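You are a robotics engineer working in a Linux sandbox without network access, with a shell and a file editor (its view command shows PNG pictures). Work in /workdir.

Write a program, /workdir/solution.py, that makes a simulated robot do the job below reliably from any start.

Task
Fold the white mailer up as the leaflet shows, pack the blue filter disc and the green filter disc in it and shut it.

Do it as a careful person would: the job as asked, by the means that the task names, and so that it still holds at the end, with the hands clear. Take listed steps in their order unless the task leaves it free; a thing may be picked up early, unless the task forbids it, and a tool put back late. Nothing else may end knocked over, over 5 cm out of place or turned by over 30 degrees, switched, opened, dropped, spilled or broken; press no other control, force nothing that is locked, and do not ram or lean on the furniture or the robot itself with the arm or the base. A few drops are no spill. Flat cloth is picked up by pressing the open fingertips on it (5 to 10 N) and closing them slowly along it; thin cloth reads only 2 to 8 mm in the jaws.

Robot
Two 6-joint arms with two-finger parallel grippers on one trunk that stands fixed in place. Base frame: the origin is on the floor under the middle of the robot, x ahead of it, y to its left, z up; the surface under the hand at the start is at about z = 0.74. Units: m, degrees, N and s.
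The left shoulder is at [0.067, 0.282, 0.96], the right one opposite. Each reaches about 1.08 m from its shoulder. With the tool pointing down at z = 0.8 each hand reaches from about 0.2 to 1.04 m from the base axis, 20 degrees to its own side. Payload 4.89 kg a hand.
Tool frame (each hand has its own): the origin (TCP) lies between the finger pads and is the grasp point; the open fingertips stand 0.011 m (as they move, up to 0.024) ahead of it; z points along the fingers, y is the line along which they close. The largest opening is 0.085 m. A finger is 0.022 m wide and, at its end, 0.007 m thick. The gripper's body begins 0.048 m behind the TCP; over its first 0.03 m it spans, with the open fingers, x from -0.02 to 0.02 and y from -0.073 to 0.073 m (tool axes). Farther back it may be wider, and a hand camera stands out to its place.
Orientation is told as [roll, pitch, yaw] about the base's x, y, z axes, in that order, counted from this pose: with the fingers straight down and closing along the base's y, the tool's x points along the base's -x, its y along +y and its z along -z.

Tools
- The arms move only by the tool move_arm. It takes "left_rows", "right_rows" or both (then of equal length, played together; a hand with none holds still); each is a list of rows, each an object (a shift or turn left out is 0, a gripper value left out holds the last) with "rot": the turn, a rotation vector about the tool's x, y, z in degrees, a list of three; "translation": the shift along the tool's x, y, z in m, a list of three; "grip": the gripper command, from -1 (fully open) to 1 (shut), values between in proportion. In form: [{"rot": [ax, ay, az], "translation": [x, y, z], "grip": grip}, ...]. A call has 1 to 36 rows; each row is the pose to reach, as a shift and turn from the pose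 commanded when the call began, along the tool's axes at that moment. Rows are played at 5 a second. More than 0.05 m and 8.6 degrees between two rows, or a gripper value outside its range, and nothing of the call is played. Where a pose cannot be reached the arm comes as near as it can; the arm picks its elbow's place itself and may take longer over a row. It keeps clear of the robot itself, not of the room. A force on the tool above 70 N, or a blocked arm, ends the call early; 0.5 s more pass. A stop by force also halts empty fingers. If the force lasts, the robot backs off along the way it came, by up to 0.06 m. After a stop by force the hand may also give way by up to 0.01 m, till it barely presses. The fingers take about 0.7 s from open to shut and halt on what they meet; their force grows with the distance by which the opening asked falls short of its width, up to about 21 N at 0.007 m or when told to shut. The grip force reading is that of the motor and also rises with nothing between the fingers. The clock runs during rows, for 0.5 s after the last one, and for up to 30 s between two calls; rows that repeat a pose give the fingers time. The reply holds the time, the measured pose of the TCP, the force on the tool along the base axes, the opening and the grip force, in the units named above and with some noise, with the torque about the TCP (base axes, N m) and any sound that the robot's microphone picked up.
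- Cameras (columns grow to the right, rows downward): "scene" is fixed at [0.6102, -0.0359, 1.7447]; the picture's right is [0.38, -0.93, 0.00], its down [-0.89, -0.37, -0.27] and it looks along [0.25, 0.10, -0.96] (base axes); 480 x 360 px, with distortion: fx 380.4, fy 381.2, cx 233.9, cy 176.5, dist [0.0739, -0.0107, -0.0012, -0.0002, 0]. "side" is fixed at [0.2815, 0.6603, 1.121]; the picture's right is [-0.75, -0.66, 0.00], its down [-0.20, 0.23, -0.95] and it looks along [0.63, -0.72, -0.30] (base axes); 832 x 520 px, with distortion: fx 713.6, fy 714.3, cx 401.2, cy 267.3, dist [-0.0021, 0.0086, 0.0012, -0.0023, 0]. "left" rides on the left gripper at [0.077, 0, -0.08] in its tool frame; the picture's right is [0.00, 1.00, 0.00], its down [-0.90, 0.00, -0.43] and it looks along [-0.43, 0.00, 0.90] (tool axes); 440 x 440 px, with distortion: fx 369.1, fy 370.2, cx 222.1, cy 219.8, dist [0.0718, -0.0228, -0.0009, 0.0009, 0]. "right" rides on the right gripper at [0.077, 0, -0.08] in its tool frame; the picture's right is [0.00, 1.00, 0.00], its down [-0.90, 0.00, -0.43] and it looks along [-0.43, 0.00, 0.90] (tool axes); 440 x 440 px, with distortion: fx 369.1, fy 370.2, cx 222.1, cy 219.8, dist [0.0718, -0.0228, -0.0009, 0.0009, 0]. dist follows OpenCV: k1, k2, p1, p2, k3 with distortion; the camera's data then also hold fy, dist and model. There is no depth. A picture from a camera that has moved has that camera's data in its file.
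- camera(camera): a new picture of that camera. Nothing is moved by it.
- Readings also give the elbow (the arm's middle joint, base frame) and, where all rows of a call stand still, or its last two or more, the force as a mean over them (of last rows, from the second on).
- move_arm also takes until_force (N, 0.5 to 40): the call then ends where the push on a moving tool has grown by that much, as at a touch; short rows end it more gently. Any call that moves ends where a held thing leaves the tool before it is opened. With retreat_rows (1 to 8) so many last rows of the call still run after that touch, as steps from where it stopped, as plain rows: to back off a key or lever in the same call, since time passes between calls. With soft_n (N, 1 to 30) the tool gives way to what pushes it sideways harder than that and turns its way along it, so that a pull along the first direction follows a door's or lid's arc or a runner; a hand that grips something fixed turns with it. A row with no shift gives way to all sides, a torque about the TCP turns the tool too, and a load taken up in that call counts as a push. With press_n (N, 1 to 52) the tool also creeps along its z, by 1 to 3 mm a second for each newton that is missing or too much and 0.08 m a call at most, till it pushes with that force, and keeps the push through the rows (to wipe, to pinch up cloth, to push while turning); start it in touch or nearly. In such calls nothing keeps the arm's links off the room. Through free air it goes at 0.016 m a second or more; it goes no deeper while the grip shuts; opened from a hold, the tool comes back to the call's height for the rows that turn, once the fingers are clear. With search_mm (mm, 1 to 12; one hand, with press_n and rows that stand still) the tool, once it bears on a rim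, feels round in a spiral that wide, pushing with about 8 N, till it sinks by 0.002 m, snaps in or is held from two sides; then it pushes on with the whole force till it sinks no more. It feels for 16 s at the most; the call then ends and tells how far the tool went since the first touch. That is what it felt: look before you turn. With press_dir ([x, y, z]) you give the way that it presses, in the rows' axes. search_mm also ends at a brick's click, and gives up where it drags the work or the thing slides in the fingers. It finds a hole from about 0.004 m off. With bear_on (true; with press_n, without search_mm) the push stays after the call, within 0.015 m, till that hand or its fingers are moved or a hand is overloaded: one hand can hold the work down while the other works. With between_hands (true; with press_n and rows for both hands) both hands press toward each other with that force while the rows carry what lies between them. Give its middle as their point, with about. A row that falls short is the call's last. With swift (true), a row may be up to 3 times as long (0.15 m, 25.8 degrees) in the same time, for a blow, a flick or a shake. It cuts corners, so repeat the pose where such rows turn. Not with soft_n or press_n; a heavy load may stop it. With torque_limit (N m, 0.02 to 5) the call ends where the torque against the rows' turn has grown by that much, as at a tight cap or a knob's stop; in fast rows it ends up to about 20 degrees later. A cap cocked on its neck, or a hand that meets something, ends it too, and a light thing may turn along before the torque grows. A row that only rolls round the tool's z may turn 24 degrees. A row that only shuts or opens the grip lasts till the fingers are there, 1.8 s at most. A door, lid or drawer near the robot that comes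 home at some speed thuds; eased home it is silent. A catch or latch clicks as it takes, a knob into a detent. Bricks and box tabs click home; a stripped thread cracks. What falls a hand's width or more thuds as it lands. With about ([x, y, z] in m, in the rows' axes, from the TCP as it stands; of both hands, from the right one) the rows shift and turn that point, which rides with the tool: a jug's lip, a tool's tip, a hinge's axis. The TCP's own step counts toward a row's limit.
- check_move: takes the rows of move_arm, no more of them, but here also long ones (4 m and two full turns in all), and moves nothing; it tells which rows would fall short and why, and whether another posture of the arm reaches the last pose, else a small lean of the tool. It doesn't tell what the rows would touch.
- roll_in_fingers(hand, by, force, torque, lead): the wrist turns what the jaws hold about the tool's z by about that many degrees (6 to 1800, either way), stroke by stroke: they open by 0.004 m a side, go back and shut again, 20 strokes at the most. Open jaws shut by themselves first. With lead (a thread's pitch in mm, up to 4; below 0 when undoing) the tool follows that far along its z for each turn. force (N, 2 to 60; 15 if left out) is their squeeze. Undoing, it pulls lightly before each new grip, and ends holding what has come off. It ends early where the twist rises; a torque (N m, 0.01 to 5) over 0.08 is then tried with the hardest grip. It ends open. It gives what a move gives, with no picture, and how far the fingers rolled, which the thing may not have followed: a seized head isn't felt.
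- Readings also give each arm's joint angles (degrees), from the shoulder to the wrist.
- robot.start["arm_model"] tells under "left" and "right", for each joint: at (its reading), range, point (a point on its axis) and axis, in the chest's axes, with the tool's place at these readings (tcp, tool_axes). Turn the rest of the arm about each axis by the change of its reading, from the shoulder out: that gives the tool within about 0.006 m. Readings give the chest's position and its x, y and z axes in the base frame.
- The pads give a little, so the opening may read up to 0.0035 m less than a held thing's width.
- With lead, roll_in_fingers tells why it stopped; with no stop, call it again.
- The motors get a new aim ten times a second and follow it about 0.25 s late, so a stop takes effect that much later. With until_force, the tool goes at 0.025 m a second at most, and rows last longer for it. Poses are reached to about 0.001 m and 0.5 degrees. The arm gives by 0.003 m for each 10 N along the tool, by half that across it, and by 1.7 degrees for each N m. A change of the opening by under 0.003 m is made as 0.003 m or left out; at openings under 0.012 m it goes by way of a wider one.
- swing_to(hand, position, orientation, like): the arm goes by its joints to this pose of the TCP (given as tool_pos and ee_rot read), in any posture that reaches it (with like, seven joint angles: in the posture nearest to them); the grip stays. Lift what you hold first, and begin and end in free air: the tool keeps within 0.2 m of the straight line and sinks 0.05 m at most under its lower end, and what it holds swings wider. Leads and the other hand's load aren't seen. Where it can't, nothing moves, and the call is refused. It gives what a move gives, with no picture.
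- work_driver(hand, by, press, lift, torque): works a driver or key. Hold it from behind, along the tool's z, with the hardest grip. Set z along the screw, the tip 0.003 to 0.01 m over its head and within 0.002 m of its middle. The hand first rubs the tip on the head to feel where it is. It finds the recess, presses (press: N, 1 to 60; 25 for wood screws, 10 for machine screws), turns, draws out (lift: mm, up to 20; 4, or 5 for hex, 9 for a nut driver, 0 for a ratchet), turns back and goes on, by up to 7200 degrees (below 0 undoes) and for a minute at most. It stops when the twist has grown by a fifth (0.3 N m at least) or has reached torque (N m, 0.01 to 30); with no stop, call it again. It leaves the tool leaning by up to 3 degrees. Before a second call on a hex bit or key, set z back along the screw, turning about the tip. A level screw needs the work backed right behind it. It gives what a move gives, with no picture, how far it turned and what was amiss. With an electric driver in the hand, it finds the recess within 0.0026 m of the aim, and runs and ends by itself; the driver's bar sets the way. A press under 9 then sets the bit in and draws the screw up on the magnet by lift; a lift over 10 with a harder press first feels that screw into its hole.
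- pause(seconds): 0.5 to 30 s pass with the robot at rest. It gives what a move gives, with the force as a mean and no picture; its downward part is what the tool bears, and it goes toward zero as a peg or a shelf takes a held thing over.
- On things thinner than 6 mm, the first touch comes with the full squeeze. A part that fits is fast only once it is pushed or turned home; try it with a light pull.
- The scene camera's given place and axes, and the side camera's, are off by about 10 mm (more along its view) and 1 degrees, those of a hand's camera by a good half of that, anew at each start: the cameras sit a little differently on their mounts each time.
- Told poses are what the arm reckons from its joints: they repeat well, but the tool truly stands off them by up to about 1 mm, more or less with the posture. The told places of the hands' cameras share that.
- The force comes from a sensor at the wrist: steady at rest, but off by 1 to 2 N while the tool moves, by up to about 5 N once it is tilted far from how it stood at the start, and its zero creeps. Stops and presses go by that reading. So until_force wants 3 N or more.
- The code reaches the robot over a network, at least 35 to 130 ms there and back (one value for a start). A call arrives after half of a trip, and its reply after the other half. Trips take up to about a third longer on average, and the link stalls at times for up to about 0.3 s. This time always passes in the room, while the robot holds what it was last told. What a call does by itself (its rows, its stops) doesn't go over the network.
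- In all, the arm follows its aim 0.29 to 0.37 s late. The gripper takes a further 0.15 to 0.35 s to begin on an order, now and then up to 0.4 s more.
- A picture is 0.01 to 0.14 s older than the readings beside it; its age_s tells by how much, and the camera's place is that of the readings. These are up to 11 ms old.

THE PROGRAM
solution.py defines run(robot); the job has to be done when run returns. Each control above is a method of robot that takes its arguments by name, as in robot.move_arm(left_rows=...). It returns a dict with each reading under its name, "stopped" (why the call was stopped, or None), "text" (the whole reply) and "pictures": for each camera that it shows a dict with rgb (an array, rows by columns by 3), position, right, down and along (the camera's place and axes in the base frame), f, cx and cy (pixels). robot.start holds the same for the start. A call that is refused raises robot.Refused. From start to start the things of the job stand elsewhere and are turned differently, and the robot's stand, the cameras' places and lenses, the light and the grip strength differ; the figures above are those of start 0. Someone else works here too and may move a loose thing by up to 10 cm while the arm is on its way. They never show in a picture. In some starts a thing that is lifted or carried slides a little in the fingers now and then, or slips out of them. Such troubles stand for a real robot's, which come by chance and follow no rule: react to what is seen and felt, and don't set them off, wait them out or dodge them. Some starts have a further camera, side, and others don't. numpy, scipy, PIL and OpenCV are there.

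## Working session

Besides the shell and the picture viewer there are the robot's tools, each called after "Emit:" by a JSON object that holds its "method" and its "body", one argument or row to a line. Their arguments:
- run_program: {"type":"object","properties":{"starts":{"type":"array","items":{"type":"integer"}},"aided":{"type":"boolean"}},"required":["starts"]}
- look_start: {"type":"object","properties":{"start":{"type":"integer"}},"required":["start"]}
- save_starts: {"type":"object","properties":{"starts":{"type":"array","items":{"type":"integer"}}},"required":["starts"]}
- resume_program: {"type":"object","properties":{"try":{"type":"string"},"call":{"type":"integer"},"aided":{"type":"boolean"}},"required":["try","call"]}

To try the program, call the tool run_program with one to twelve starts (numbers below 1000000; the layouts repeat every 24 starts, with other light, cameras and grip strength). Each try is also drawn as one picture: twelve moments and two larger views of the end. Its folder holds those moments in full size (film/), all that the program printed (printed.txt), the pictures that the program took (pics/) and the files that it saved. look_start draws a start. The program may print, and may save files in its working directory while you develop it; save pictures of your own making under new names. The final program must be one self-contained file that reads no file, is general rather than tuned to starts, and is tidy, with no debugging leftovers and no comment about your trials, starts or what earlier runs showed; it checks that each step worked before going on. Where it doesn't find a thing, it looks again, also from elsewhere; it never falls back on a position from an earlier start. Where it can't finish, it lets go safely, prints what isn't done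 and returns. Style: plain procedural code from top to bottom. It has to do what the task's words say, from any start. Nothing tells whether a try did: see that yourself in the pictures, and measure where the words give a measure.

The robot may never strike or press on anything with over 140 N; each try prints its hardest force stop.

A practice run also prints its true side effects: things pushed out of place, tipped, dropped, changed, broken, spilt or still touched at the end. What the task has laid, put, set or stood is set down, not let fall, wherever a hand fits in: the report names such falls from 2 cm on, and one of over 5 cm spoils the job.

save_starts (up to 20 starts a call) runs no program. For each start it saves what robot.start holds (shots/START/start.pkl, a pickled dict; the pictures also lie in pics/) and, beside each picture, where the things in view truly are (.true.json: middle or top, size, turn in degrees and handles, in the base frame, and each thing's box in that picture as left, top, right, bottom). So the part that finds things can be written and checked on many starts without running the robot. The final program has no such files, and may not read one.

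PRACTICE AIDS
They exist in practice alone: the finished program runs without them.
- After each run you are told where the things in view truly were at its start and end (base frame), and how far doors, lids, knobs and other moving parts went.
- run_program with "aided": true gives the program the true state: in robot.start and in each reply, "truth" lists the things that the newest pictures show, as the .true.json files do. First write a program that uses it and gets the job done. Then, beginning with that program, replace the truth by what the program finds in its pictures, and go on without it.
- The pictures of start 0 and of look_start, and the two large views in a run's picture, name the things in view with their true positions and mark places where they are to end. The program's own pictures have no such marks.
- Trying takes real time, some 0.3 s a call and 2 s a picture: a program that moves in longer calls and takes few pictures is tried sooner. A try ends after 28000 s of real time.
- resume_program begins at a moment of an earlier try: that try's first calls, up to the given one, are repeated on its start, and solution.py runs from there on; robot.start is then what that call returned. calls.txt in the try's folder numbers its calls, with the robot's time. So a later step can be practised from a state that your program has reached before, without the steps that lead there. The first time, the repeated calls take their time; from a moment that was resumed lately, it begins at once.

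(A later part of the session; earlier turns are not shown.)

```bash
cd /workdir && cat src/p0*.py src/p1*.py src/p2*.py
```

```text
"""Fold the mailer, pack the two filter discs in it and shut it.

The blank is slid square to the table's edge, so that a finger can get under its panels. Card
springs back, so each crease is bent far past its final angle.

Lengths are in mm and angles in degrees. The mailer's frame has its origin on the table under
the middle of its base, x to the right and y toward the lid. Moves on the mailer are written
for the left hand and are mirrored when the right hand makes them.
"""
import cv2
import numpy as np
from scipy.optimize import least_squares
from scipy.spatial.transform import Rotation

LEFT, RIGHT = -1, 1
NAME = {LEFT: "left", RIGHT: "right"}
X, Y, Z = np.eye(3)
TABLE = 740.0
OPEN = 85.0
state = {}


class Unfinished(Exception):
    """The job cannot go on; the message tells why."""


def need(condition, trouble):
    if not condition:
        raise Unfinished(trouble)


def turn(axis, angle):
    return Rotation.from_rotvec(np.asarray(axis) * angle, degrees=True).as_matrix()


def heading(angle):
    return np.array([np.cos(np.radians(angle)), np.sin(np.radians(angle))])


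def wrap(angle):
    return (angle + 180) % 360 - 180


def to_base(points, frame):
    """Base coordinates of points given in a frame (x, y, yaw) that lies on the table."""
    return np.asarray(points, float) @ turn(Z, frame[2]).T + [frame[0], frame[1], TABLE]


def near(frame, other, distance, angle):
    return np.linalg.norm(frame[:2] - other[:2]) < distance and abs(wrap(frame[2] - other[2])) < angle


# ---------------------------------------------------------------- moving

DOWN = np.diag([-1.0, 1.0, -1.0])
SHOULDER = {LEFT: np.array([60, 420, 960]), RIGHT: np.array([60, -420, 960])}
ARM_REACH = 915


def reading(hand, name):
    return state["reply"][NAME[hand] + "_" + name]


def measured(hand):
    axes = Rotation.from_euler("xyz", reading(hand, "ee_rot"), degrees=True).as_matrix() @ DOWN
    return 1000 * np.array(reading(hand, "tool_pos"), float), axes


def force(hand):
    return np.array(reading(hand, "wrist_force"), float)


def width(hand):
    return 1000 * reading(hand, "gripper_width")


def between(start, axes):
    return Rotation.from_matrix(start.T @ axes).as_rotvec(degrees=True)


def subdivide(paths, step):
    """Cut the hands' paths into equally many rows, none longer than step or than a row may turn."""
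    rows = {hand: [] for hand in paths}
    for i in range(max(map(len, paths.values()))):
        legs = {}
        for hand, path in paths.items():
            start = rows[hand][-1] if rows[hand] else state["aim"][hand]
            place, axes, gap = path[min(i, len(path) - 1)]
            legs[hand] = (start, place - start[0], between(start[1], axes), gap)
        size = max(max(np.linalg.norm(leg[1]) / step, np.linalg.norm(leg[2]) / 8.4) for leg in legs.values())
        count = max(1, int(np.ceil(size - 0.01)))
        for hand, (start, shift, spin, gap) in legs.items():
            rows[hand] += [(start[0] + shift * k / count, start[1] @ turn(spin, k / count), gap)
                           for k in range(1, count + 1)]
    return rows


def play(paths, step=40, carrying=False, **options):
    """Move hands through poses (place, axes, gap or None); tells whether a touch ended the move."""
    rows = subdivide(paths, step)
    call = {}
    for hand in rows:
        start, start_axes = state["aim"][hand]
        call[NAME[hand] + "_rows"] = [
            {"translation": (start_axes.T @ (place - start) / 1000).tolist(), "rot": between(start_axes, axes).tolist(),
             **({} if gap is None else {"grip": float(1 - 2 * min(gap, OPEN) / OPEN)})}
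            for place, axes, gap in rows[hand][:36]]
    reply = state["reply"] = state["robot"].move_arm(**call, **options)
    state["clicked"] |= "click" in str(reply.get("heard"))
    stopped, short = reply["stopped"], False
    for hand in rows:
        wanted, reached = rows[hand][:36][-1][:2], measured(hand)
        miss = np.linalg.norm(wanted[0] - reached[0])
        loaded = not stopped and "press_n" not in options and miss > 1.5 and np.linalg.norm(force(hand)) > 8
        short |= NAME[hand] + " hand out of reach" in reply["text"] and miss > 10
        state["aim"][hand] = wanted if loaded else reached
    if stopped and "left the tool" in stopped:
        if carrying:
            return True
        done = max(0, int(stopped.split("row ")[1].split()[0]) - 2)
    elif stopped:
        need("until_force" in options, "a hand was stopped: " + stopped)
        return True
    else:
        need(not short, "a hand could not reach its place")
        done = 36
    rest = {hand: rows[hand][done:] for hand in rows}
    return all(rest.values()) and play(rest, 48, carrying, **options)


def lean(camera, angle=0, toward=0):
    """Tool axes: fingers down, the camera toward one heading, the hand leaning toward another."""
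    return turn(np.cross(Z, [*heading(toward), 0]), angle) @ turn(Z, camera + 180) @ DOWN


def at(x, y, z, axes, gap=0, offset=(0, 0, 0)):
    """The pose that puts the middle of the fingertips, offset along the tool's axes, at a point."""
    ahead = np.sqrt(57.5 ** 2 - (gap / 2 - 5.7) ** 2) - 33
    return np.array([x, y, z]) - axes @ (offset + ahead * Z), axes, gap


def in_frame(frame, pose):
    return to_base(pose[0], frame), turn(Z, frame[2]) @ pose[1], pose[2]


def on_table(pose):
    return in_frame((0, 0, 0), pose)


def on_mailer(hand, pose):
    """A pose written for the left hand in the mailer's frame, as this hand takes it."""
    mirror = np.diag([-hand, 1, 1])
    return in_frame(state["frame"], (mirror @ pose[0], mirror @ pose[1] @ np.diag([1, -hand, 1]), pose[2]))


def work(hand, *poses, **options):
    return play({hand: [on_mailer(hand, pose) for pose in poses]}, **options)


def shift(hand, by, gap=None, **options):
    """Move a hand from where it is by a vector of the base frame."""
    place, axes = state["aim"][hand]
    return play({hand: [(place + by, axes, gap)]}, **options)


def grip(hand, gap, rows=2):
    play({hand: [(*state["aim"][hand], gap)] * rows})


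def bear_down(hand, newtons):
    """Press straight down and keep pressing while the other hand works."""
    place, axes = state["aim"][hand]
    play({hand: [(place, axes, None)] * 7}, press_n=newtons, bear_on=True, press_dir=(axes.T @ -Z).tolist())
    need(force(hand)[2] > newtons / 2, "the mailer could not be held down")


def stretch(hand, pose):
    """The line from the shoulder to the wrist."""
    return pose[0] - 242 * pose[1][:, 2] - SHOULDER[hand]


def spare_reach(hand, pose):
    return ARM_REACH - np.linalg.norm(stretch(hand, pose))


def within_reach(hand, pose):
    """A pose in free air, drawn in level toward the shoulder as far as the arm's length demands."""
    line = stretch(hand, pose)
    part = min(1, np.sqrt((ARM_REACH - 25) ** 2 - line[2] ** 2) / np.linalg.norm(line[:2]))
    return pose[0] - (1 - part) * line * [1, 1, 0], pose[1], pose[2]


def raised(hand, height):
    """The hand's pose, taken up to at least this height over the table."""
    place, axes = state["aim"][hand]
    return within_reach(hand, (place + max(0, TABLE + height - place[2]) * Z, axes, None))


def withdraw(hand, length=90):
    """Draw a hand back along its fingers."""
    shift(hand, -length * state["aim"][hand][1][:, 2], step=25)


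# ---------------------------------------------------------------- seeing

def prism(corners, height, spacing=4):
    """An upright body over a counter-clockwise outline, with points and normals along it."""
    corners = np.array(corners, float)
    points, normals = [], []
    for a, b in zip(corners, np.roll(corners, -1, 0)):
        length = np.linalg.norm(b - a)
        for part in np.linspace(0, 1, int(length / spacing) + 1)[1:-1] if spacing else [0.5]:
            points.append([*(a + part * (b - a)), 0])
            normals.append([(b - a)[1] / length, (a - b)[0] / length, 0])
    return {"corners": corners, "height": height, "points": np.array(points), "normals": np.array(normals)}


def mirrored(right_half):
    return right_half + [(-x, y) for x, y in right_half[::-1]]


def only(shape, keep):
    return {**shape, "points": shape["points"][keep], "normals": shape["normals"][keep]}


SIDE_PANEL = [(126, -52.5), (146.3, -52.5), (153, -48.3), (211.5, -45.2), (211.5, -9.5), (216, -9.5),
              (216, 9.5), (211.5, 9.5), (211.5, 45.2), (153, 48.3), (146.3, 52.5), (126, 52.5)]
BLANK = prism(mirrored([(9, -104), (11, -113), (80, -113), (80, -111), (104, -110.5), (126, -95.5)] + SIDE_PANEL
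                       + [(126, 95.5), (104, 110.5), (80, 111), (80, 117), (100, 126), (112, 140), (125.5, 158),
                          (125.5, 187), (72, 207), (67, 214), (67, 250), (62, 263), (48, 270)]), 3)
STRIP = prism(mirrored([(95, -52.5)] + SIDE_PANEL[1:-1] + [(95, 52.5)]), 3)
STRIP = only(STRIP, abs(STRIP["points"][:, 0]) > 95)
BOX = prism(mirrored([(84.7, -50), (84.7, 53)]), 63)
BOX = only(BOX, BOX["normals"][:, 1] < 0.5)
DISC = prism([27.5 * heading(a) for a in range(0, 360, 10)], 18, spacing=0)


CAMERAS = ("scene", *NAME.values())
CELL = 4
GRID = np.stack(np.meshgrid(np.arange(400, 1300, CELL), np.arange(-700, 700, CELL), [0.0], indexing="ij"), -1)[:, :, 0]
CARD_OVER_WOOD = np.array([1.17, 1.40, 1.92])


def snap(camera):
    """A new picture, scaled by the table's wood so that white card reads about 1 in each colour."""
    picture = {**state["robot"].camera(camera=camera)["pictures"][camera], "camera": camera}
    rgb = cv2.GaussianBlur(picture["rgb"].astype(np.float32), (0, 0), 0.8) + 4
    table = sample(rgb, project(picture, GRID[70:150, 60:290] + TABLE * Z)).reshape(-1, 3)
    wood = table[table[:, 2] < 0.72 * table[:, 0]]
    if len(wood) > 200:
        state["white"][camera] = np.median(wood, 0) * CARD_OVER_WOOD
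    return {**picture, "rgb": np.float32(rgb / state["white"][camera])}


def eye(picture, error=None):
    """The camera's place and axes, corrected by its mounting error (a shift and a turn)."""
    if error is None:
        error = state["mount"][picture["camera"]]
    axes = np.array([picture["right"], picture["down"], picture["along"]], float)
    return 1000 * np.array(picture["position"]) + error[:3] @ axes, turn(error[3:], 1).T @ axes


def project(picture, points, error=None):
    place, axes = eye(picture, error)
    ray = (points - place) @ axes.T
    x, y = (np.clip(ray[..., i] / np.maximum(ray[..., 2], 1), -1.2, 1.2) for i in (0, 1))
    k1, k2, p1, p2, k3 = picture.get("dist", np.zeros(5))
    r2 = x * x + y * y
    radial = 1 + r2 * (k1 + r2 * (k2 + r2 * k3))
    column = picture["f"] * (x * radial + 2 * p1 * x * y + p2 * (r2 + 2 * x * x)) + picture["cx"]
    row = picture.get("fy", picture["f"]) * (y * radial + p1 * (r2 + 2 * y * y) + 2 * p2 * x * y) + picture["cy"]
    return np.stack([column, row], -1)


def sample(image, pixels):
    """The image at a 2D array of pixel places; NaN outside it."""
    return cv2.remap(image, pixels.astype(np.float32), None, cv2.INTER_LINEAR, borderValue=(np.nan,) * 3)


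def colours(picture, points):
    """Masks of what the picture shows at a 2D array of points in the base frame."""
    r, g, b = np.moveaxis(np.log(sample(picture["rgb"], project(picture, points))), -1, 0)
    return {"card": (b - r > -0.22) & (b - r < 0.2) & (g > -0.8),
            "wood": b - r < -0.26,
            "blue": (b - r > 0.25) & (b - g > 0.14) & (g < -0.45),
            "green": (g - r > 0.1) & (g - b > 0.08) & (g < -0.3)}


def search(picture, shape, near, turns):
    """Match the shape's silhouette over the whole table; gives the best frame and its score."""
    seen = colours(picture, GRID + TABLE * Z)
    view = seen["card"].astype(np.float32) - seen["wood"]
    place = eye(picture)[0]
    best = (-1, near)
    for yaw in near[2] + turns:
        foot = to_base(np.c_[shape["corners"], 0 * shape["corners"][:, 0]], (*near[:2], yaw))
        top = place + (foot + shape["height"] * Z - place) * (place[2] - TABLE) / (place[2] - TABLE - shape["height"])
        inside = np.zeros((161, 161), np.uint8)
        for part in np.linspace(0, 1, 9):
            outline = ((foot + part * (top - foot))[:, :2] - near[:2]) / CELL + 80
            cv2.fillPoly(inside, [np.int32(np.round(outline[:, ::-1] * 8))], 1, shift=3)
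        band = cv2.dilate(inside, np.ones((9, 9), np.uint8)) - inside
        score = cv2.filter2D(view, -1, np.float32(inside / inside.sum() - band / band.sum()) / 2,
                             borderType=cv2.BORDER_CONSTANT)
        cell = np.unravel_index(score.argmax(), score.shape)
        if score[cell] > best[0]:
            best = (score[cell], np.array([*GRID[cell][:2], yaw]))
    return best[1], best[0]


def find_outline(picture, shape, frame, reach):
    """Look across the shape's silhouette, up to reach away, for the step from it to the wood."""
    place = eye(picture)[0]
    points, normals = shape["points"].copy(), shape["normals"] @ turn(Z, frame[2]).T
    points[:, 2] = shape["height"] * (((place - to_base(points, frame)) * normals).sum(1) < 0)
    spots = to_base(points, frame)
    pixels = project(picture, spots)
    across = (project(picture, spots + np.cross(Z, normals)) - pixels) @ [[0, -1], [1, 0]]
    across /= np.linalg.norm(across, axis=1)[:, None] + 1e-9
    across *= np.sign(((project(picture, spots + normals) - pixels) * across).sum(1))[:, None]
    span = max(2, round(reach * picture["f"] / np.linalg.norm(spots - place, axis=1).mean()))
    offsets = np.arange(-span - 3, span + 3.5, 0.5)
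    lines = sample(picture["rgb"], pixels[:, None] + offsets[:, None] * across[:, None])
    inner, outer = lines[:, :-12] + lines[:, 2:-10], lines[:, 12:] + lines[:, 10:-2]
    step = np.log(inner[..., 2] / inner[..., 0] * outer[..., 0] / outer[..., 2])
    valid = (step > 0.22) & (inner[..., 2] > (0.5 if shape is DISC else 1) * outer[..., 2])
    tint = np.log(lines[..., 2] / lines[..., 0])
    slope = np.nan_to_num(tint[:, 4:-8] - tint[:, 8:-4])
    rows, best = np.arange(len(points)), (slope * valid).argmax(1)
    found = valid[rows, best] & (best > 0) & (best < slope.shape[1] - 1)
    before, peak, after = (slope[rows, np.clip(best + k, 0, slope.shape[1] - 1)] for k in (-1, 0, 1))
    shift = offsets[best + 6] + 0.25 * np.clip((after - before) / np.maximum(2 * peak - before - after, 1e-6), -1, 1)
    return points[found], (pixels + shift[:, None] * across)[found], across[found]


def fit(pictures, shape, frame, reaches=(14, 7, 4), calibrate=False):
    """Fit the shape's frame to its outline, and on request the cameras' mounting errors too.

    Gives the frame, the number of outline points that agree with it, and how many mm it could
    be off for each pixel of error.
    """
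    cameras = sorted({p["camera"] for p in pictures}) if calibrate else []
    for reach in reaches:
        outlines = [find_outline(p, shape, frame, reach) for p in pictures]
        first = np.array(frame, float)

        def misses(values):
            errors = dict(zip(cameras, values[3:].reshape(-1, 6)))
            parts = [((project(p, to_base(points, values[:3]), errors.get(p["camera"])) - pixels) * across).sum(1)
                     for p, (points, pixels, across) in zip(pictures, outlines)]
            return np.concatenate(parts + [e / [8, 8, 8, 0.8, 0.8, 0.8] for e in errors.values()]
                                  + [(values[:3] - first) / [100, 100, 30]])

        result = least_squares(misses, np.concatenate([first] + [state["mount"][c] for c in cameras]),
                               loss="cauchy", f_scale=reach / 5, x_scale="jac", max_nfev=25)
        frame = result.x[:3]
        state["mount"].update(zip(cameras, result.x[3:].reshape(-1, 6)))
    count = sum(len(points) for points, _, _ in outlines)
    agree = abs(result.fun[:count]) < 1.2
    slopes = result.jac[:count][agree][:, :3] / [1, 1, 1.75]
    free = 2 if shape is DISC else 3
    doubt = np.linalg.eigvalsh(slopes[:, :free].T @ slopes[:, :free] + 1e-6 * np.eye(free))[0] ** -0.5
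    return frame, int(agree.sum()), doubt


def spot_disc(picture, colour):
    """Where the picture shows the disc of this colour lying on the table, or None."""
    mask = np.float32(colours(picture, GRID + (TABLE + 14) * Z)[colour])
    radius = np.hypot(*np.mgrid[-12:13, -12:13]) * CELL
    inside, ring = radius < 29, (radius > 40) & (radius < 50)
    score = cv2.filter2D(mask, -1, np.float32(inside / inside.sum() - 2 * ring / ring.sum()))
    for _ in range(4):
        cell = np.unravel_index(score.argmax(), score.shape)
        if score[cell] < 0.15:
            break
        frame, count, doubt = fit([picture], DISC, GRID[cell], (10, 5, 3))
        if count >= 16 and doubt < 2:
            return frame[:2]
        score[np.linalg.norm(GRID - GRID[cell], axis=-1) < 50] = 0
    return None


def spot_packed_disc(pictures, colour):
    """Where in the mailer's frame the pictures show this disc inside the box, or None."""
    plane = np.stack(np.meshgrid(np.arange(-75, 76), np.arange(-50, 51), [21.0], indexing="ij"), -1)[:, :, 0]
    mask = np.mean([colours(p, to_base(plane, state["frame"]))[colour] for p in pictures], 0)
    radius = np.hypot(*np.mgrid[-33:34, -33:34])
    rim, ring = (radius > 23) & (radius < 27.5), (radius > 29) & (radius < 33)
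    score = cv2.filter2D(mask, -1, rim / rim.sum() - ring / ring.sum(), borderType=cv2.BORDER_CONSTANT)
    return plane[np.unravel_index(score.argmax(), score.shape)][:2] if mask.sum() > 250 else None


def blank_edges(xs, ys):
    """The part of the blank's outline between two x and between two y."""
    points = BLANK["points"][:, :2]
    return only(BLANK, ((points > [min(xs), min(ys)]) & (points < [max(xs), max(ys)])).all(1))


# Each panel: the panel it hangs on, a point of their crease, the crease's direction, its cut edges.
PANELS = {"front wall": (None, -51.5 * Y, -X, blank_edges((-130, 130), (-53, -120))),
          "back wall": (None, 51.5 * Y, X, blank_edges((-130, 130), (53, 280))),
          "lid": ("back wall", 114.5 * Y, X, None),
          "tuck flap": ("lid", 214.1 * Y, X, blank_edges((-70, 70), (216, 280)))}
PANELS.update({NAME[side] + name: (parent, side * x * X, -side * Y, blank_edges((side * 82, side * 130), ys))
               for side in NAME for name, parent, x, ys in ((" front ear", "front wall", 80, (-53, -120)),
                                                            (" back ear", "back wall", 80, (53, 112)),
                                                            (" wing", "lid", 72, (116, 210)))})


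def folded(panel, points, angle, sway):
    """Base coordinates of a panel's points at an angle; what it hangs on is upright, but for a sway."""
    while panel:
        parent, crease, axis, _ = PANELS[panel]
        points = (points - crease) @ turn(axis, angle).T + crease
        panel, angle, sway = parent, sway + (0 if parent == "lid" else 90), 0
    return to_base(points + 1.5 * Z, state["frame"])


def edge_strength(picture, panel, angle, sway):
    """How clearly the picture shows edges where those of the panel would be."""
    edges = PANELS[panel][3]
    pairs = np.stack([edges["points"], edges["points"] + np.cross(Z, edges["normals"])])
    pixels, ahead = project(picture, folded(panel, pairs, angle, sway))
    across = (ahead - pixels) @ [[0, -1], [1, 0]]
    across /= np.linalg.norm(across, axis=1)[:, None] + 1e-9
    lines = np.log(sample(picture["rgb"], pixels[:, None] + np.arange(-3, 4)[:, None] * across[:, None]))
    return np.nan_to_num(np.minimum(abs(lines[:, 2:] - lines[:, :-2]).max((1, 2)), 0.4)).mean()


def bend(pictures, panel):
    """The angle at which the pictures show a panel folded."""
    sways = range(-8, 9, 4) if PANELS[panel][0] else [0]
    return max(range(-45, 121, 3),
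               key=lambda angle: max(sum(edge_strength(p, panel, angle, sway) for p in pictures) for sway in sways))


def lid_is_flush(pictures):
    """Each hand sees the dark slit along the lid's far side only once the lid is fully down."""
    shades = []
    for picture, side in zip(pictures, (RIGHT, LEFT)):
        strip = np.stack(np.meshgrid(side * np.arange(60, 82, 0.5), np.arange(-40, -5, 3), [65.0]), -1)[:, :, 0]
        lines = sample(picture["rgb"], project(picture, to_base(strip, state["frame"])))[..., 1]
        shades.append(np.median(lines.min(1) / np.minimum(lines[:, 0], lines[:, -1])))
    return np.mean(shades) < 0.8
```

```bash
cd /workdir && cat src/p3.py src/p4.py
```

```text
# ---------------------------------------------------------------- finding things

HAND_FOR = {"blue": LEFT, "green": RIGHT}
SURVEY_VIEWS = ((110, 150, 0, 340), (20, 160, 85, 340), (20, 140, 85, 100), (70, 140, 0, 70))


def survey_pose(hand, x, y, camera=180, height=340):
    return within_reach(hand, on_table(at(x, y, height, lean(camera), OPEN)))


def rough_blank(pictures):
    """The flat blank's frame from the picture that matches it best, or None."""
    matches = [(*search(p, BLANK, np.array([800.0, 0, 0]), np.arange(-180, 180, 4)), p) for p in pictures]
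    frame, score, picture = max(matches, key=lambda match: match[1])
    return fit([picture], BLANK, frame)[0] if score > 0.5 else None


def survey():
    """Find the blank, and learn from several views of it how the cameras sit on their mounts."""
    for spread, enough in ((0, 1100), (350, 800), (150, 400)):
        state["mount"] = {camera: np.zeros(6) for camera in CAMERAS}
        if spread:
            play({hand: [survey_pose(hand, 620, -hand * spread, height=400)] for hand in NAME})
        frame = rough_blank([snap(camera) for camera in (CAMERAS if spread else ["scene"])])
        if frame is None:
            continue
        x, y, _ = to_base(CENTROID, frame)
        pictures = []
        for back, side, swivel, height in SURVEY_VIEWS:
            play({hand: [survey_pose(hand, x - back, y - hand * side, 180 + hand * swivel, height)] for hand in NAME})
            pictures += [snap(name) for name in NAME.values()]
        play({hand: [raised(hand, 120), survey_pose(hand, 560, -hand * 400)] for hand in NAME})
        pictures.append(snap("scene"))
        state["frame"], count, _ = fit(pictures, BLANK, frame, (30, 14, 7, 4, 3), calibrate=True)
        if count > enough:
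            note_discs(pictures[::-1])
            return
    raise Unfinished("the mailer was not found")


def feel_edge():
    """Measure the table's edge by touching it beside the blank."""
    y = to_base(CENTROID, state["frame"])[1] + 300
    axes, rim = lean(180, 20, 180), np.array([-11, 0, 0])

    def probe(x, z):
        return on_table(at(x, y, z, axes, 0, rim))

    for x in (520, 480, 440):
        play({LEFT: [probe(x, 120), probe(x, 20)]})
        if not play({LEFT: [probe(x, -12)]}, step=5, until_force=10):
            break
    for _ in range(4):
        play({LEFT: [probe(x + 250, -12)]}, step=5, until_force=6)
        before = force(LEFT)[0]
        shift(LEFT, 4 * X)
        felt = before - force(LEFT)[0] > 4
        if felt:
            break
    state["edge"] = x + measured(LEFT)[0][0] - probe(x, -12)[0][0]
    shift(LEFT, -20 * X)
    shift(LEFT, 160 * Z)
    need(felt, "the table's edge was not found")


def stand_by(*hands):
    """Take hands up and out to their own sides."""
    play({hand: [raised(hand, 240), survey_pose(hand, state["edge"] + 20, 50 - hand * 360, height=280)]
          for hand in hands})


def note_discs(pictures):
    """Remember where these pictures show the discs; the last picture that shows one counts."""
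    for picture in pictures:
        for colour in HAND_FOR:
            if (place := spot_disc(picture, colour)) is not None:
                state["disc"][colour] = place


def find_disc(colour):
    """Where a disc lies. If that is not known, its hand looks for it over several places."""
    hand = HAND_FOR[colour]
    for x, y in ((680, 300), (780, 150), (560, 400), (780, 400), (700, -100), (560, 100)):
        if colour not in state["disc"]:
            stand_by(-hand)
            play({hand: [raised(hand, 280), survey_pose(hand, x, -hand * y)]})
            note_discs([snap("scene"), snap(NAME[hand])])
    need(colour in state["disc"], "the %s disc was not found" % colour)
    return state["disc"][colour]


# ---------------------------------------------------------------- handling the discs

def disc_pose(place, z, tilt, gap, toward=180):
    return on_table(at(*place, z, lean(toward, tilt, toward), gap))


def holds_disc(hand):
    return 48 < width(hand) < 59


def pick_disc(hand, colour, tilt, toward=180):
    """Take a disc by its rim, the hand leaning by at least tilt; gives up if it has been moved."""
    place = state["disc"].pop(colour)
    while spare_reach(hand, disc_pose(place, 7, tilt, OPEN, toward)) < 5 and tilt < 45:
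        tilt += 3
    for height in (170, 55):
        above = place + (height - 7) * np.tan(np.radians(tilt)) * heading(toward)
        play({hand: [within_reach(hand, disc_pose(above, height, tilt, OPEN, toward))]})
        seen = spot_disc(snap(NAME[hand]), colour)
        if seen is None:
            return False
        if np.linalg.norm(seen - place) > 20:
            state["disc"][colour] = seen
            return False
        place = seen
    play({hand: [disc_pose(place, 26, tilt, OPEN, toward)]})
    if not play({hand: [disc_pose(place, 7, tilt, OPEN, toward)]}, step=5, until_force=10):
        play({hand: [(*disc_pose(place, 7, tilt, 55, toward)[:2], gap) for gap in (60, 0, 0)]})
    shift(hand, 16 * Z)
    return holds_disc(hand)


def carry(hand, *poses):
    """Move a held disc; stops at once if it slips out, and tells whether it is still held."""
    play({hand: [(place, axes, None) for place, axes, _ in poses]}, step=30, carrying=True)
    return holds_disc(hand)


def set_down(hand, pose):
    """Lower a held disc until it stands, then open the fingers just clear of it."""
    for _ in range(3):
        play({hand: [(pose[0] - 3 * Z, pose[1], None)]}, step=4, until_force=5)
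        if measured(hand)[0][2] < pose[0][2] + 4:
            break
    held = holds_disc(hand)
    shift(hand, Z)
    grip(hand, 61, 3)
    return held


# ---------------------------------------------------------------- laying the blank at the edge

CENTROID = np.array([0, 53.0, 0])
NOOKS = {"front": (134.0, -60.5, -45), "back": (134.0, 60.5, 45), "flap": (73.6, 213.5, 35)}
NOOK_PAIRS = [((side, "front"), (-side, kind)) for side in NAME for kind in ("back", "flap")]
FREE_DEPTH = 420


def work_frame(inset=28):
    return np.array([state["edge"] + inset, 70.0, -90.0])


def nook_pose(hand, nook, frame, away=0, z=None):
    """The open hand with one finger's pad in a hollow corner of the blank, or a way off it."""
    side, kind = nook
    x, y, facing = NOOKS[kind]
    facing = facing if side == RIGHT else 180 - facing
    spot = np.array([side * x, y]) + away * heading(facing)
    if z is None:
        z = -0.3 - np.clip(state["edge"] - to_base([*spot, 0], frame)[0] - 16, 0, 5)
    return in_frame(frame, at(*spot, z, lean(facing - 90 * hand, 6, facing), OPEN, (0, -hand * OPEN / 2, 0)))


def stroke_frames(start, spin):
    """Frames along which the blank slides to a free place, turns there and, if square, goes on."""
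    goal = work_frame()
    square = abs(wrap(start[2] + spin - goal[2])) < 0.01
    first, last = to_base(CENTROID, start)[:2], to_base(CENTROID, goal)[:2]
    middle = last + [2 * abs(spin), 0] if square and abs(spin) < 20 else last + [54, 0]
    stops = [[*first, start[2]], [*middle, start[2]], [*middle, start[2] + spin]]
    if square:
        stops.append([*last, start[2] + spin])
    frames = [np.array(start)]
    for a, b in zip(np.array(stops), np.array(stops[1:])):
        for x, y, yaw in np.linspace(a, b, int(max(np.linalg.norm(b[:2] - a[:2]) / 15, abs(b[2] - a[2]) / 5)) + 2)[1:]:
            frames.append(np.array([*to_base(-CENTROID, (x, y, yaw))[:2], yaw]))
    return frames


def plan_stroke(start):
    """The corners for the two hands, and the frames, that turn the blank farthest toward square."""
    plans = []
    for pair in NOOK_PAIRS:
        nooks = dict(zip(NAME, sorted(pair, key=lambda nook: -nook_pose(LEFT, nook, start)[0][1])))
        for part in np.linspace(1, 0, 13):
            frames, spare = stroke_frames(start, part * wrap(work_frame()[2] - start[2])), np.inf
            for i, frame in list(enumerate(frames))[::-1][::3] + [(0, start)]:
                left, right = (nook_pose(hand, nooks[hand], frame, 6 if i else 20) for hand in NAME)
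                depths = np.array([left[0][0], right[0][0]]) - state["edge"]
                spare = min(spare, spare_reach(LEFT, left), spare_reach(RIGHT, right), left[0][1] - right[0][1] - 130,
                            depths.min() + 50, FREE_DEPTH - 50 - depths.max())
            plans.append((100 * part + min(spare, 4) + 3 * min(spare, 0), nooks, frames))
            if spare > 4:
                break
    return max(plans, key=lambda plan: plan[0])[1:]


def swept_points():
    """Points of the table that the blank and the hands pass over in laying and folding it."""
    points, frame = [], state["frame"]
    for _ in range(4):
        nooks, frames = plan_stroke(frame)
        for frame in frames:
            points.append(to_base(BLANK["points"][::3], frame))
            for hand, nook in nooks.items():
                place, axes, _ = nook_pose(hand, nook, frame, 20)
                points.append(place + np.outer([-55, -25, 0, 25, 55], axes[:, 1]))
        if np.allclose(frame[:2], work_frame()[:2]):
            break
    folding = [(x, y, 0) for x in range(-260, 261, 20) for y in range(-20, 290 if x < 80 else 170, 20)]
    return np.vstack(points + [to_base(folding, work_frame())])[:, :2]


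def clear_disc(colour):
    """Set a disc aside, if it lies where the blank or the hands will pass."""
    hand, swept = HAND_FOR[colour], swept_points()

    def room(place):
        return np.linalg.norm(swept - place, axis=1).min() - 27.5

    for _ in range(6):
        place = find_disc(colour)
        if room(place) > 15 and spare_reach(hand, disc_pose(place, 7, PACKING_TILT, OPEN)) > 8:
            return
        spots = [np.array([state["edge"] + x, 50 - hand * y]) for x in range(120, 341, 20) for y in range(300, 441, 20)]
        spots = [spot for spot in spots if spare_reach(hand, disc_pose(spot, 7, 12, OPEN)) > 5]
        spot = max(spots, key=lambda spot: min(room(spot), 45) - 0.05 * np.linalg.norm(spot - place))
        stand_by(-hand)
        if pick_disc(hand, colour, 12):
            axes = state["aim"][hand][1]
            pose = on_table(at(*spot, 7, axes, 55))
            if carry(hand, (pose[0] + 16 * Z, axes, None)) and set_down(hand, pose):
                state["disc"][colour] = spot
        withdraw(hand)
        stand_by(hand)
    raise Unfinished("the %s disc could not be set aside" % colour)


def locate_blank():
    """Update the flat blank's frame; searches the whole table if it is not where it was."""
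    for _ in range(2):
        pictures = [snap(camera) for camera in CAMERAS]
        frame, count, doubt = fit(pictures, BLANK, state["frame"])
        if count < 150 and (rough := rough_blank(pictures)) is not None:
            frame, count, doubt = fit(pictures, BLANK, rough)
        if count >= 150:
            state["frame"] = frame
            return pictures
        stand_by(*NAME)
    raise Unfinished("the mailer was lost from sight")


def stroke():
    """Hold the blank between a finger of each hand and slide it, unless it has just been moved."""
    nooks, frames = plan_stroke(state["frame"])
    above = {hand: [within_reach(hand, nook_pose(hand, nook, frames[0], 24, 90))] for hand, nook in nooks.items()}
    play(above)
    play({hand: [nook_pose(hand, nook, frames[0], 24, 30)] for hand, nook in nooks.items()})
    locate_blank()
    if not near(state["frame"], frames[0], 6, 3):
        play(above)
        return
    play({hand: [nook_pose(hand, nook, frames[0], away) for away in (24, 16, 9, 4)]
          + [nook_pose(hand, nook, frame) for frame in frames + frames[-1:] * 2]
          for hand, nook in nooks.items()}, step=16)
    state["frame"] = frames[-1]
    play({hand: [nook_pose(hand, nook, frames[-1], 5), nook_pose(hand, nook, frames[-1], 8, 25),
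                 within_reach(hand, nook_pose(hand, nook, frames[-1], 12, 150))] for hand, nook in nooks.items()})
    note_discs(locate_blank())


def lay_blank():
    for _ in range(8):
        for colour in HAND_FOR:
            clear_disc(colour)
        stroke()
        if near(state["frame"], work_frame(), 4, 1.5):
            return
    raise Unfinished("the blank could not be laid at the table's edge")


# ---------------------------------------------------------------- folding the walls

LOOKING = at(-140, -10, 235, lean(180), OPEN)


def look(shape, hands=(LEFT, RIGHT)):
    """Look at the mailer from above its ends and update its frame; gives the pictures."""
    for _ in range(3):
        play({hand: [on_mailer(hand, LOOKING)] for hand in hands})
        pictures = [snap(NAME[hand]) for hand in hands]
        frame, count, doubt = fit(pictures, shape, state["frame"])
        if count >= 25 and doubt < 1.5:
            state["frame"] = frame
            play({hand: [(*state["aim"][hand], 0)] for hand in hands})
            return pictures
        stand_by(*hands)
        frame, score = search(snap("scene"), shape, state["frame"], np.arange(-45, 46, 3))
        if np.linalg.norm(frame[:2] - state["frame"][:2]) < 150:
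            state["frame"] = frame
    raise Unfinished("the mailer was lost from sight")


def fold(move, hand, least, *panels):
    """Repeat a folding move until its pictures show the panels standing at the least angle."""
    for _ in range(3):
        pictures = move(hand)
        if all(bend(pictures, panel) >= least for panel in panels):
            return
    raise Unfinished("the %s would not stay folded" % " or the ".join(panels))


def on_wall(side, angle, radius, x, axes, depth=13, offset=(0, 0, 0)):
    """The fingertips a depth outside the back (side 1) or front (-1) wall, raised to an angle."""
    c, s = heading(angle)
    return at(x, side * (51.5 + radius * c + depth * s), 1.5 + radius * s - depth * c, axes, 0, offset)


def press_to(hand, pose):
    """Go to a pose against the card's spring, making up for the give of the arm."""
    work(hand, pose, step=5)
    for _ in range(3):
        short = on_mailer(hand, pose)[0] - measured(hand)[0]
        length = np.linalg.norm(short)
        if length < 3 or shift(hand, short * min(1.3, 6.5 / length), step=3, until_force=20):
            return


def hold_base(hand):
    axes = lean(180, 14, 205)
    work(hand, at(-50, -16, 120, axes), at(-32, -3, 55, axes), at(-25, 0, 22, axes))
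    work(hand, at(-22, 1, 7, axes), step=10)
    bear_down(hand, 35)


def free_base(hand):
    axes = lean(180, 14, 205)
    shift(hand, 22 * Z, step=25)
    work(hand, at(-32, -3, 55, axes), at(-50, -16, 120, axes), LOOKING)


def hold_side_panel(hand):
    axes = lean(180, 15, 180)
    work(hand, at(-165, 5, 30, axes))
    work(hand, at(-165, 5, 7, axes), step=10)
    bear_down(hand, 35)


def hold_flat_base(hand):
    work(hand, at(-25, -5, 30, lean(-90)), step=25)
    work(hand, at(-25, -5, 5, lean(-90)), step=6)
    bear_down(hand, 30)


def raise_back_wall(hand):
    """Tip the blank over the table's edge, put a finger under its lid and lift that."""
    upright, level = lean(-90), lean(-90, 70, 180)
    lay_blank()
    play({-hand: [on_mailer(-hand, at(-25, -82, z, upright)) for z in (90, 10)],
          hand: [on_mailer(hand, at(x, 238, z, level)) for x, z in ((-120, 110), (-105, 45))]})
    work(-hand, at(-25, -80, -13, upright), step=6)
    work(hand, at(-45, 238, 42, level), step=20)
    work(-hand, at(-25, -82, 14, upright), step=5)
    work(-hand, at(-25, -70, 30, upright))
    hold_flat_base(-hand)
    work(hand, *[on_wall(1, angle, 187, -45, level) for angle in range(20, 91, 10)], step=35)
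    work(hand, *[on_wall(1, angle, 187, -45, level) for angle in range(80, 29, -10)], at(-130, 200, 110, level),
         at(-150, 60, 170, lean(-90, 30, 180)))
    shift(-hand, 40 * Z, step=25)
    return look(STRIP)


def raise_front_wall(hand):
    """Lift the front wall from below, where it overhangs the table."""
    axes = lean(-110, 42, -110)
    need(to_base([-50, -80, 0], state["frame"])[0] < state["edge"] - 30, "the mailer has left the table's edge")
    work(-hand, at(-45, -15, 110, lean(-90)))
    hold_flat_base(-hand)
    work(hand, at(-110, -120, 110, axes), at(-50, -138, 30, axes), at(-50, -138, -15, axes), at(-50, -108, -28, axes))
    work(hand, *[on_wall(-1, angle, 46, -50, axes) for angle in range(0, 91, 10)], step=15)
    work(hand, *[on_wall(-1, angle, 46, -50, axes) for angle in (70, 50, 35)], at(-70, -130, 60, axes),
         at(-110, -110, 130, axes), step=30)
    shift(-hand, 40 * Z, step=25)
    return look(STRIP)


def crease_back_wall(hand):
    """Fold the back wall over and press it down, so that it springs back to upright."""
    level, slanted, steep = lean(-90, 70, 180), lean(-120, 42, 150), lean(-120, 25, 150)
    hold_side_panel(-hand)
    work(hand, at(-160, 60, 170, lean(-90, 30, 180)), at(-140, 215, 120, level),
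         on_wall(1, 22, 187, -110, level), on_wall(1, 22, 187, -45, level))
    work(hand, *[on_wall(1, angle, 187, -45, level) for angle in range(30, 131, 10)], step=35)
    work(hand, on_wall(1, 128, 150, -45, lean(-100, 60, 165)), on_wall(1, 126, 100, -45, slanted),
         on_wall(1, 124, 54, -30, slanted, 11), step=15)
    work(hand, *[at(-30, y, z, steep) for y, z in ((22, 47), (14, 42), (7, 35))], step=6)
    press_to(hand, at(-30, 2, 19, steep))
    work(hand, *[on_wall(1, angle, radius, x, slanted, 14) for angle, radius, x in
                 ((140, 48, -40), (115, 48, -50), (90, 50, -70), (70, 70, -110))],
         at(-170, 110, 110, slanted), at(-190, 60, 175, slanted), step=25)
    shift(-hand, 40 * Z, step=25)
    return look(STRIP)


def crease_front_wall(hand):
    """Fold the front wall over and press it down, so that it springs back to upright."""
    axes, corner = lean(-90, 45, -90), np.array([11, 0, 0])
    hold_side_panel(-hand)
    work(hand, at(-90, -140, 110, axes), at(45, -130, 50, axes), on_wall(-1, 30, 54, 45, axes, 14))
    work(hand, *[on_wall(-1, angle, radius, 45, axes, depth) for angle, radius, depth in
                 ((50, 55, 14), (70, 55, 13), (90, 54, 12), (110, 53, 11), (122, 52, 10))], step=12)
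    work(hand, *[on_wall(-1, angle, 51, 45, axes, 1.5, corner) for angle in (130, 140, 150)], step=8)
    press_to(hand, on_wall(-1, 164, 51, 45, axes, 1.5, corner))
    work(hand, *[on_wall(-1, angle, 46, 45, axes, 14) for angle in (140, 115, 90, 75)], at(-60, -120, 100, axes),
         step=25)
    shift(-hand, 40 * Z, step=25)
    return look(STRIP)


def fold_ears(hand):
    """Sweep the two ears of one end inward and nearly onto their walls."""
    axes = lean(-90, 55, 180)
    hold_base(-hand)
    for side in (1, -1):
        def way(*points):
            return [at(x, side * y, z, axes) for x, y, z in points]

        work(hand, *way((-170, 60, 120), (-160, 110, 110), (-130, 112, 50), (-104, 104, 14)))
        work(hand, *way(*[(x, y, 11) for x, y in ((-104, 85), (-107, 65), (-107, 45), (-100, 29), (-86, 21), (-70, 19),
                                                  (-57, 23), (-50, 29), (-49, 32), (-49, 32), (-49, 32))]), step=10)
        work(hand, *way((-52, 24, 11), (-72, 16, 11), (-92, 14, 14), (-125, 14, 40), (-160, 10, 90)), step=25)
    free_base(-hand)
    return look(STRIP)


def fold_walls():
    fold(raise_back_wall, LEFT, 18, "back wall")
    fold(raise_front_wall, LEFT, 24, "front wall")
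    fold(crease_back_wall, LEFT, 75, "back wall")
    fold(crease_front_wall, LEFT, 75, "front wall")
    for hand, name in NAME.items():
        fold(fold_ears, hand, 60, name + " front ear", name + " back ear")


# ---------------------------------------------------------------- rolling the side walls

def pinch_front_wall(hand):
    """Take the front wall, which squares it, and bring the box to where its ends overhang most."""
    axes = lean(180, 15, 180)
    work(hand, at(-62, -56, 120, axes, 45), at(-47, -54, 80, axes, 45), at(-42, -52, 32, axes, 45), step=30)
    work(hand, *[at(-42, -51.5, 32, axes, gap) for gap in (30, 15, 0, 0)])
    need(1.5 < width(hand) < 5, "the front wall could not be gripped")
    state["frame"] = work_frame(21)
    work(hand, at(-42, -51.5, 31.5, axes), step=5)


def free_front_wall(hand):
    grip(hand, 40)
    work(hand, at(-57, -52, 122, lean(180, 15, 180), 40), LOOKING, step=30)


def square_back_wall(hand):
    """Set the back wall upright by the tuck flap, which stands high above it."""
    axes = lean(180)
    work(hand, at(-140, 20, 235, axes, OPEN), at(-100, 70, 250, axes, OPEN), at(-30, 72, 240, axes, OPEN))
    work(hand, at(-30, 72, 200, axes, OPEN), step=20)
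    work(hand, *[at(-30, 59, 200, axes, gap) for gap in (60, 45, 30, 18, 6, 6, 6, 6)])
    grip(hand, 40)
    work(hand, at(-30, 59, 245, axes, 40), at(-170, -20, 200, lean(-135, 30, -135), 72))


def on_side_wall(z, gap):
    """The outer finger's pad on the outer face of the side wall."""
    return at(-84.7 + max(gap, 9.6) / 2, 0, z, lean(-90, 15, -90), gap)


def scoop_side_wall(hand):
    """Scoop up the side panel, roll it over the ears and pinch it there; tells whether it is gripped."""
    def inner_finger(x, y, z, tilt=55):
        return at(x, y, z, lean(-90, tilt, -90), 72, (0, -36, 0))

    beyond = state["edge"] - max(to_base([(hand * x, 0, 0) for x in (190, 265)], state["frame"])[:, 0]) - 10
    work(hand, inner_finger(-195, -66, 70), inner_finger(-195, -66, -22), inner_finger(-195, beyond, -24))
    work(hand, inner_finger(-195, beyond, 14), inner_finger(-192, -25, 22), step=10)
    work(hand, *[inner_finger(-83.2 - 108 * c - 9 * s, -25, 1.5 + 108 * s - 9 * c)
                 for c, s in map(heading, range(30, 91, 10))], step=20)
    work(hand, inner_finger(-72, -20, 108, 48), inner_finger(-55, -14, 100, 40), inner_finger(-46, -10, 86, 35),
         inner_finger(-44, -8, 72, 28), inner_finger(-43, -5, 55, 22), inner_finger(-43, 0, 36, 15), step=7)
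    state["clicked"] = False
    work(hand, at(-75, 0, 28, lean(-90, 15, -90), 50), *[on_side_wall(22, 36)] * 3, step=10)
    for z, gap in ((22, 30), (24, 24), (27, 19), (30, 14), (32, 0)):
        work(hand, on_side_wall(z, gap))
    return 8 < width(hand) < 12


def free_side_wall(hand):
    grip(hand, 36, 3)
    work(hand, at(-80, -12, 86, lean(-90, 15, -90), 36), step=20)


def roll_side_wall(hand):
    """Roll a side wall and drag it down onto its tab; keeps hold of it and tells whether it clicked."""
    if not scoop_side_wall(hand):
        free_side_wall(hand)
        work(hand, at(-170, -60, 150, lean(-90, 40, -90), 72))
        need(scoop_side_wall(hand), "the %s side wall did not roll over" % NAME[hand])
    lowest = on_mailer(hand, on_side_wall(18, 0))[0][2]
    for z in range(22, -15, -6):
        work(hand, on_side_wall(z, 0), step=3)
        if state["clicked"] or force(hand)[2] > 50 or measured(hand)[0][2] < lowest:
            break
    shift(hand, measured(hand)[0] - state["aim"][hand][0] - 3 * Z)
    return state["clicked"]


def seat_side_wall(hand, clicked):
    """Let go of a side wall and press on its top, so that its tab goes fully home."""
    axes = lean(-90, 15, -90)
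    state["clicked"] = clicked
    free_side_wall(hand)
    for newtons in (40, 50):
        work(hand, *[at(-79, 10, 82, axes)] * 4, at(-79, 10, 73, axes))
        bear_down(hand, newtons)
        shift(hand, 35 * Z, step=25)
        if state["clicked"]:
            break
    work(hand, at(-100, -20, 120, axes), LOOKING)
    need(state["clicked"], "the %s side wall did not click home" % NAME[hand])


def draw_box_in(hand):
    """With a side wall in the grip, bring the box wholly onto the table."""
    by = np.array([34, 50, 0])
    shift(hand, by + 2 * Z, step=10)
    state["frame"] = state["frame"] + by
    shift(hand, -3 * Z)


def roll_side_walls():
    pinch_front_wall(LEFT)
    square_back_wall(RIGHT)
    right_clicked = roll_side_wall(RIGHT)
    free_front_wall(LEFT)
    left_clicked = roll_side_wall(LEFT)
    seat_side_wall(RIGHT, right_clicked)
    draw_box_in(LEFT)
    seat_side_wall(LEFT, left_clicked)
    look(BOX)
```

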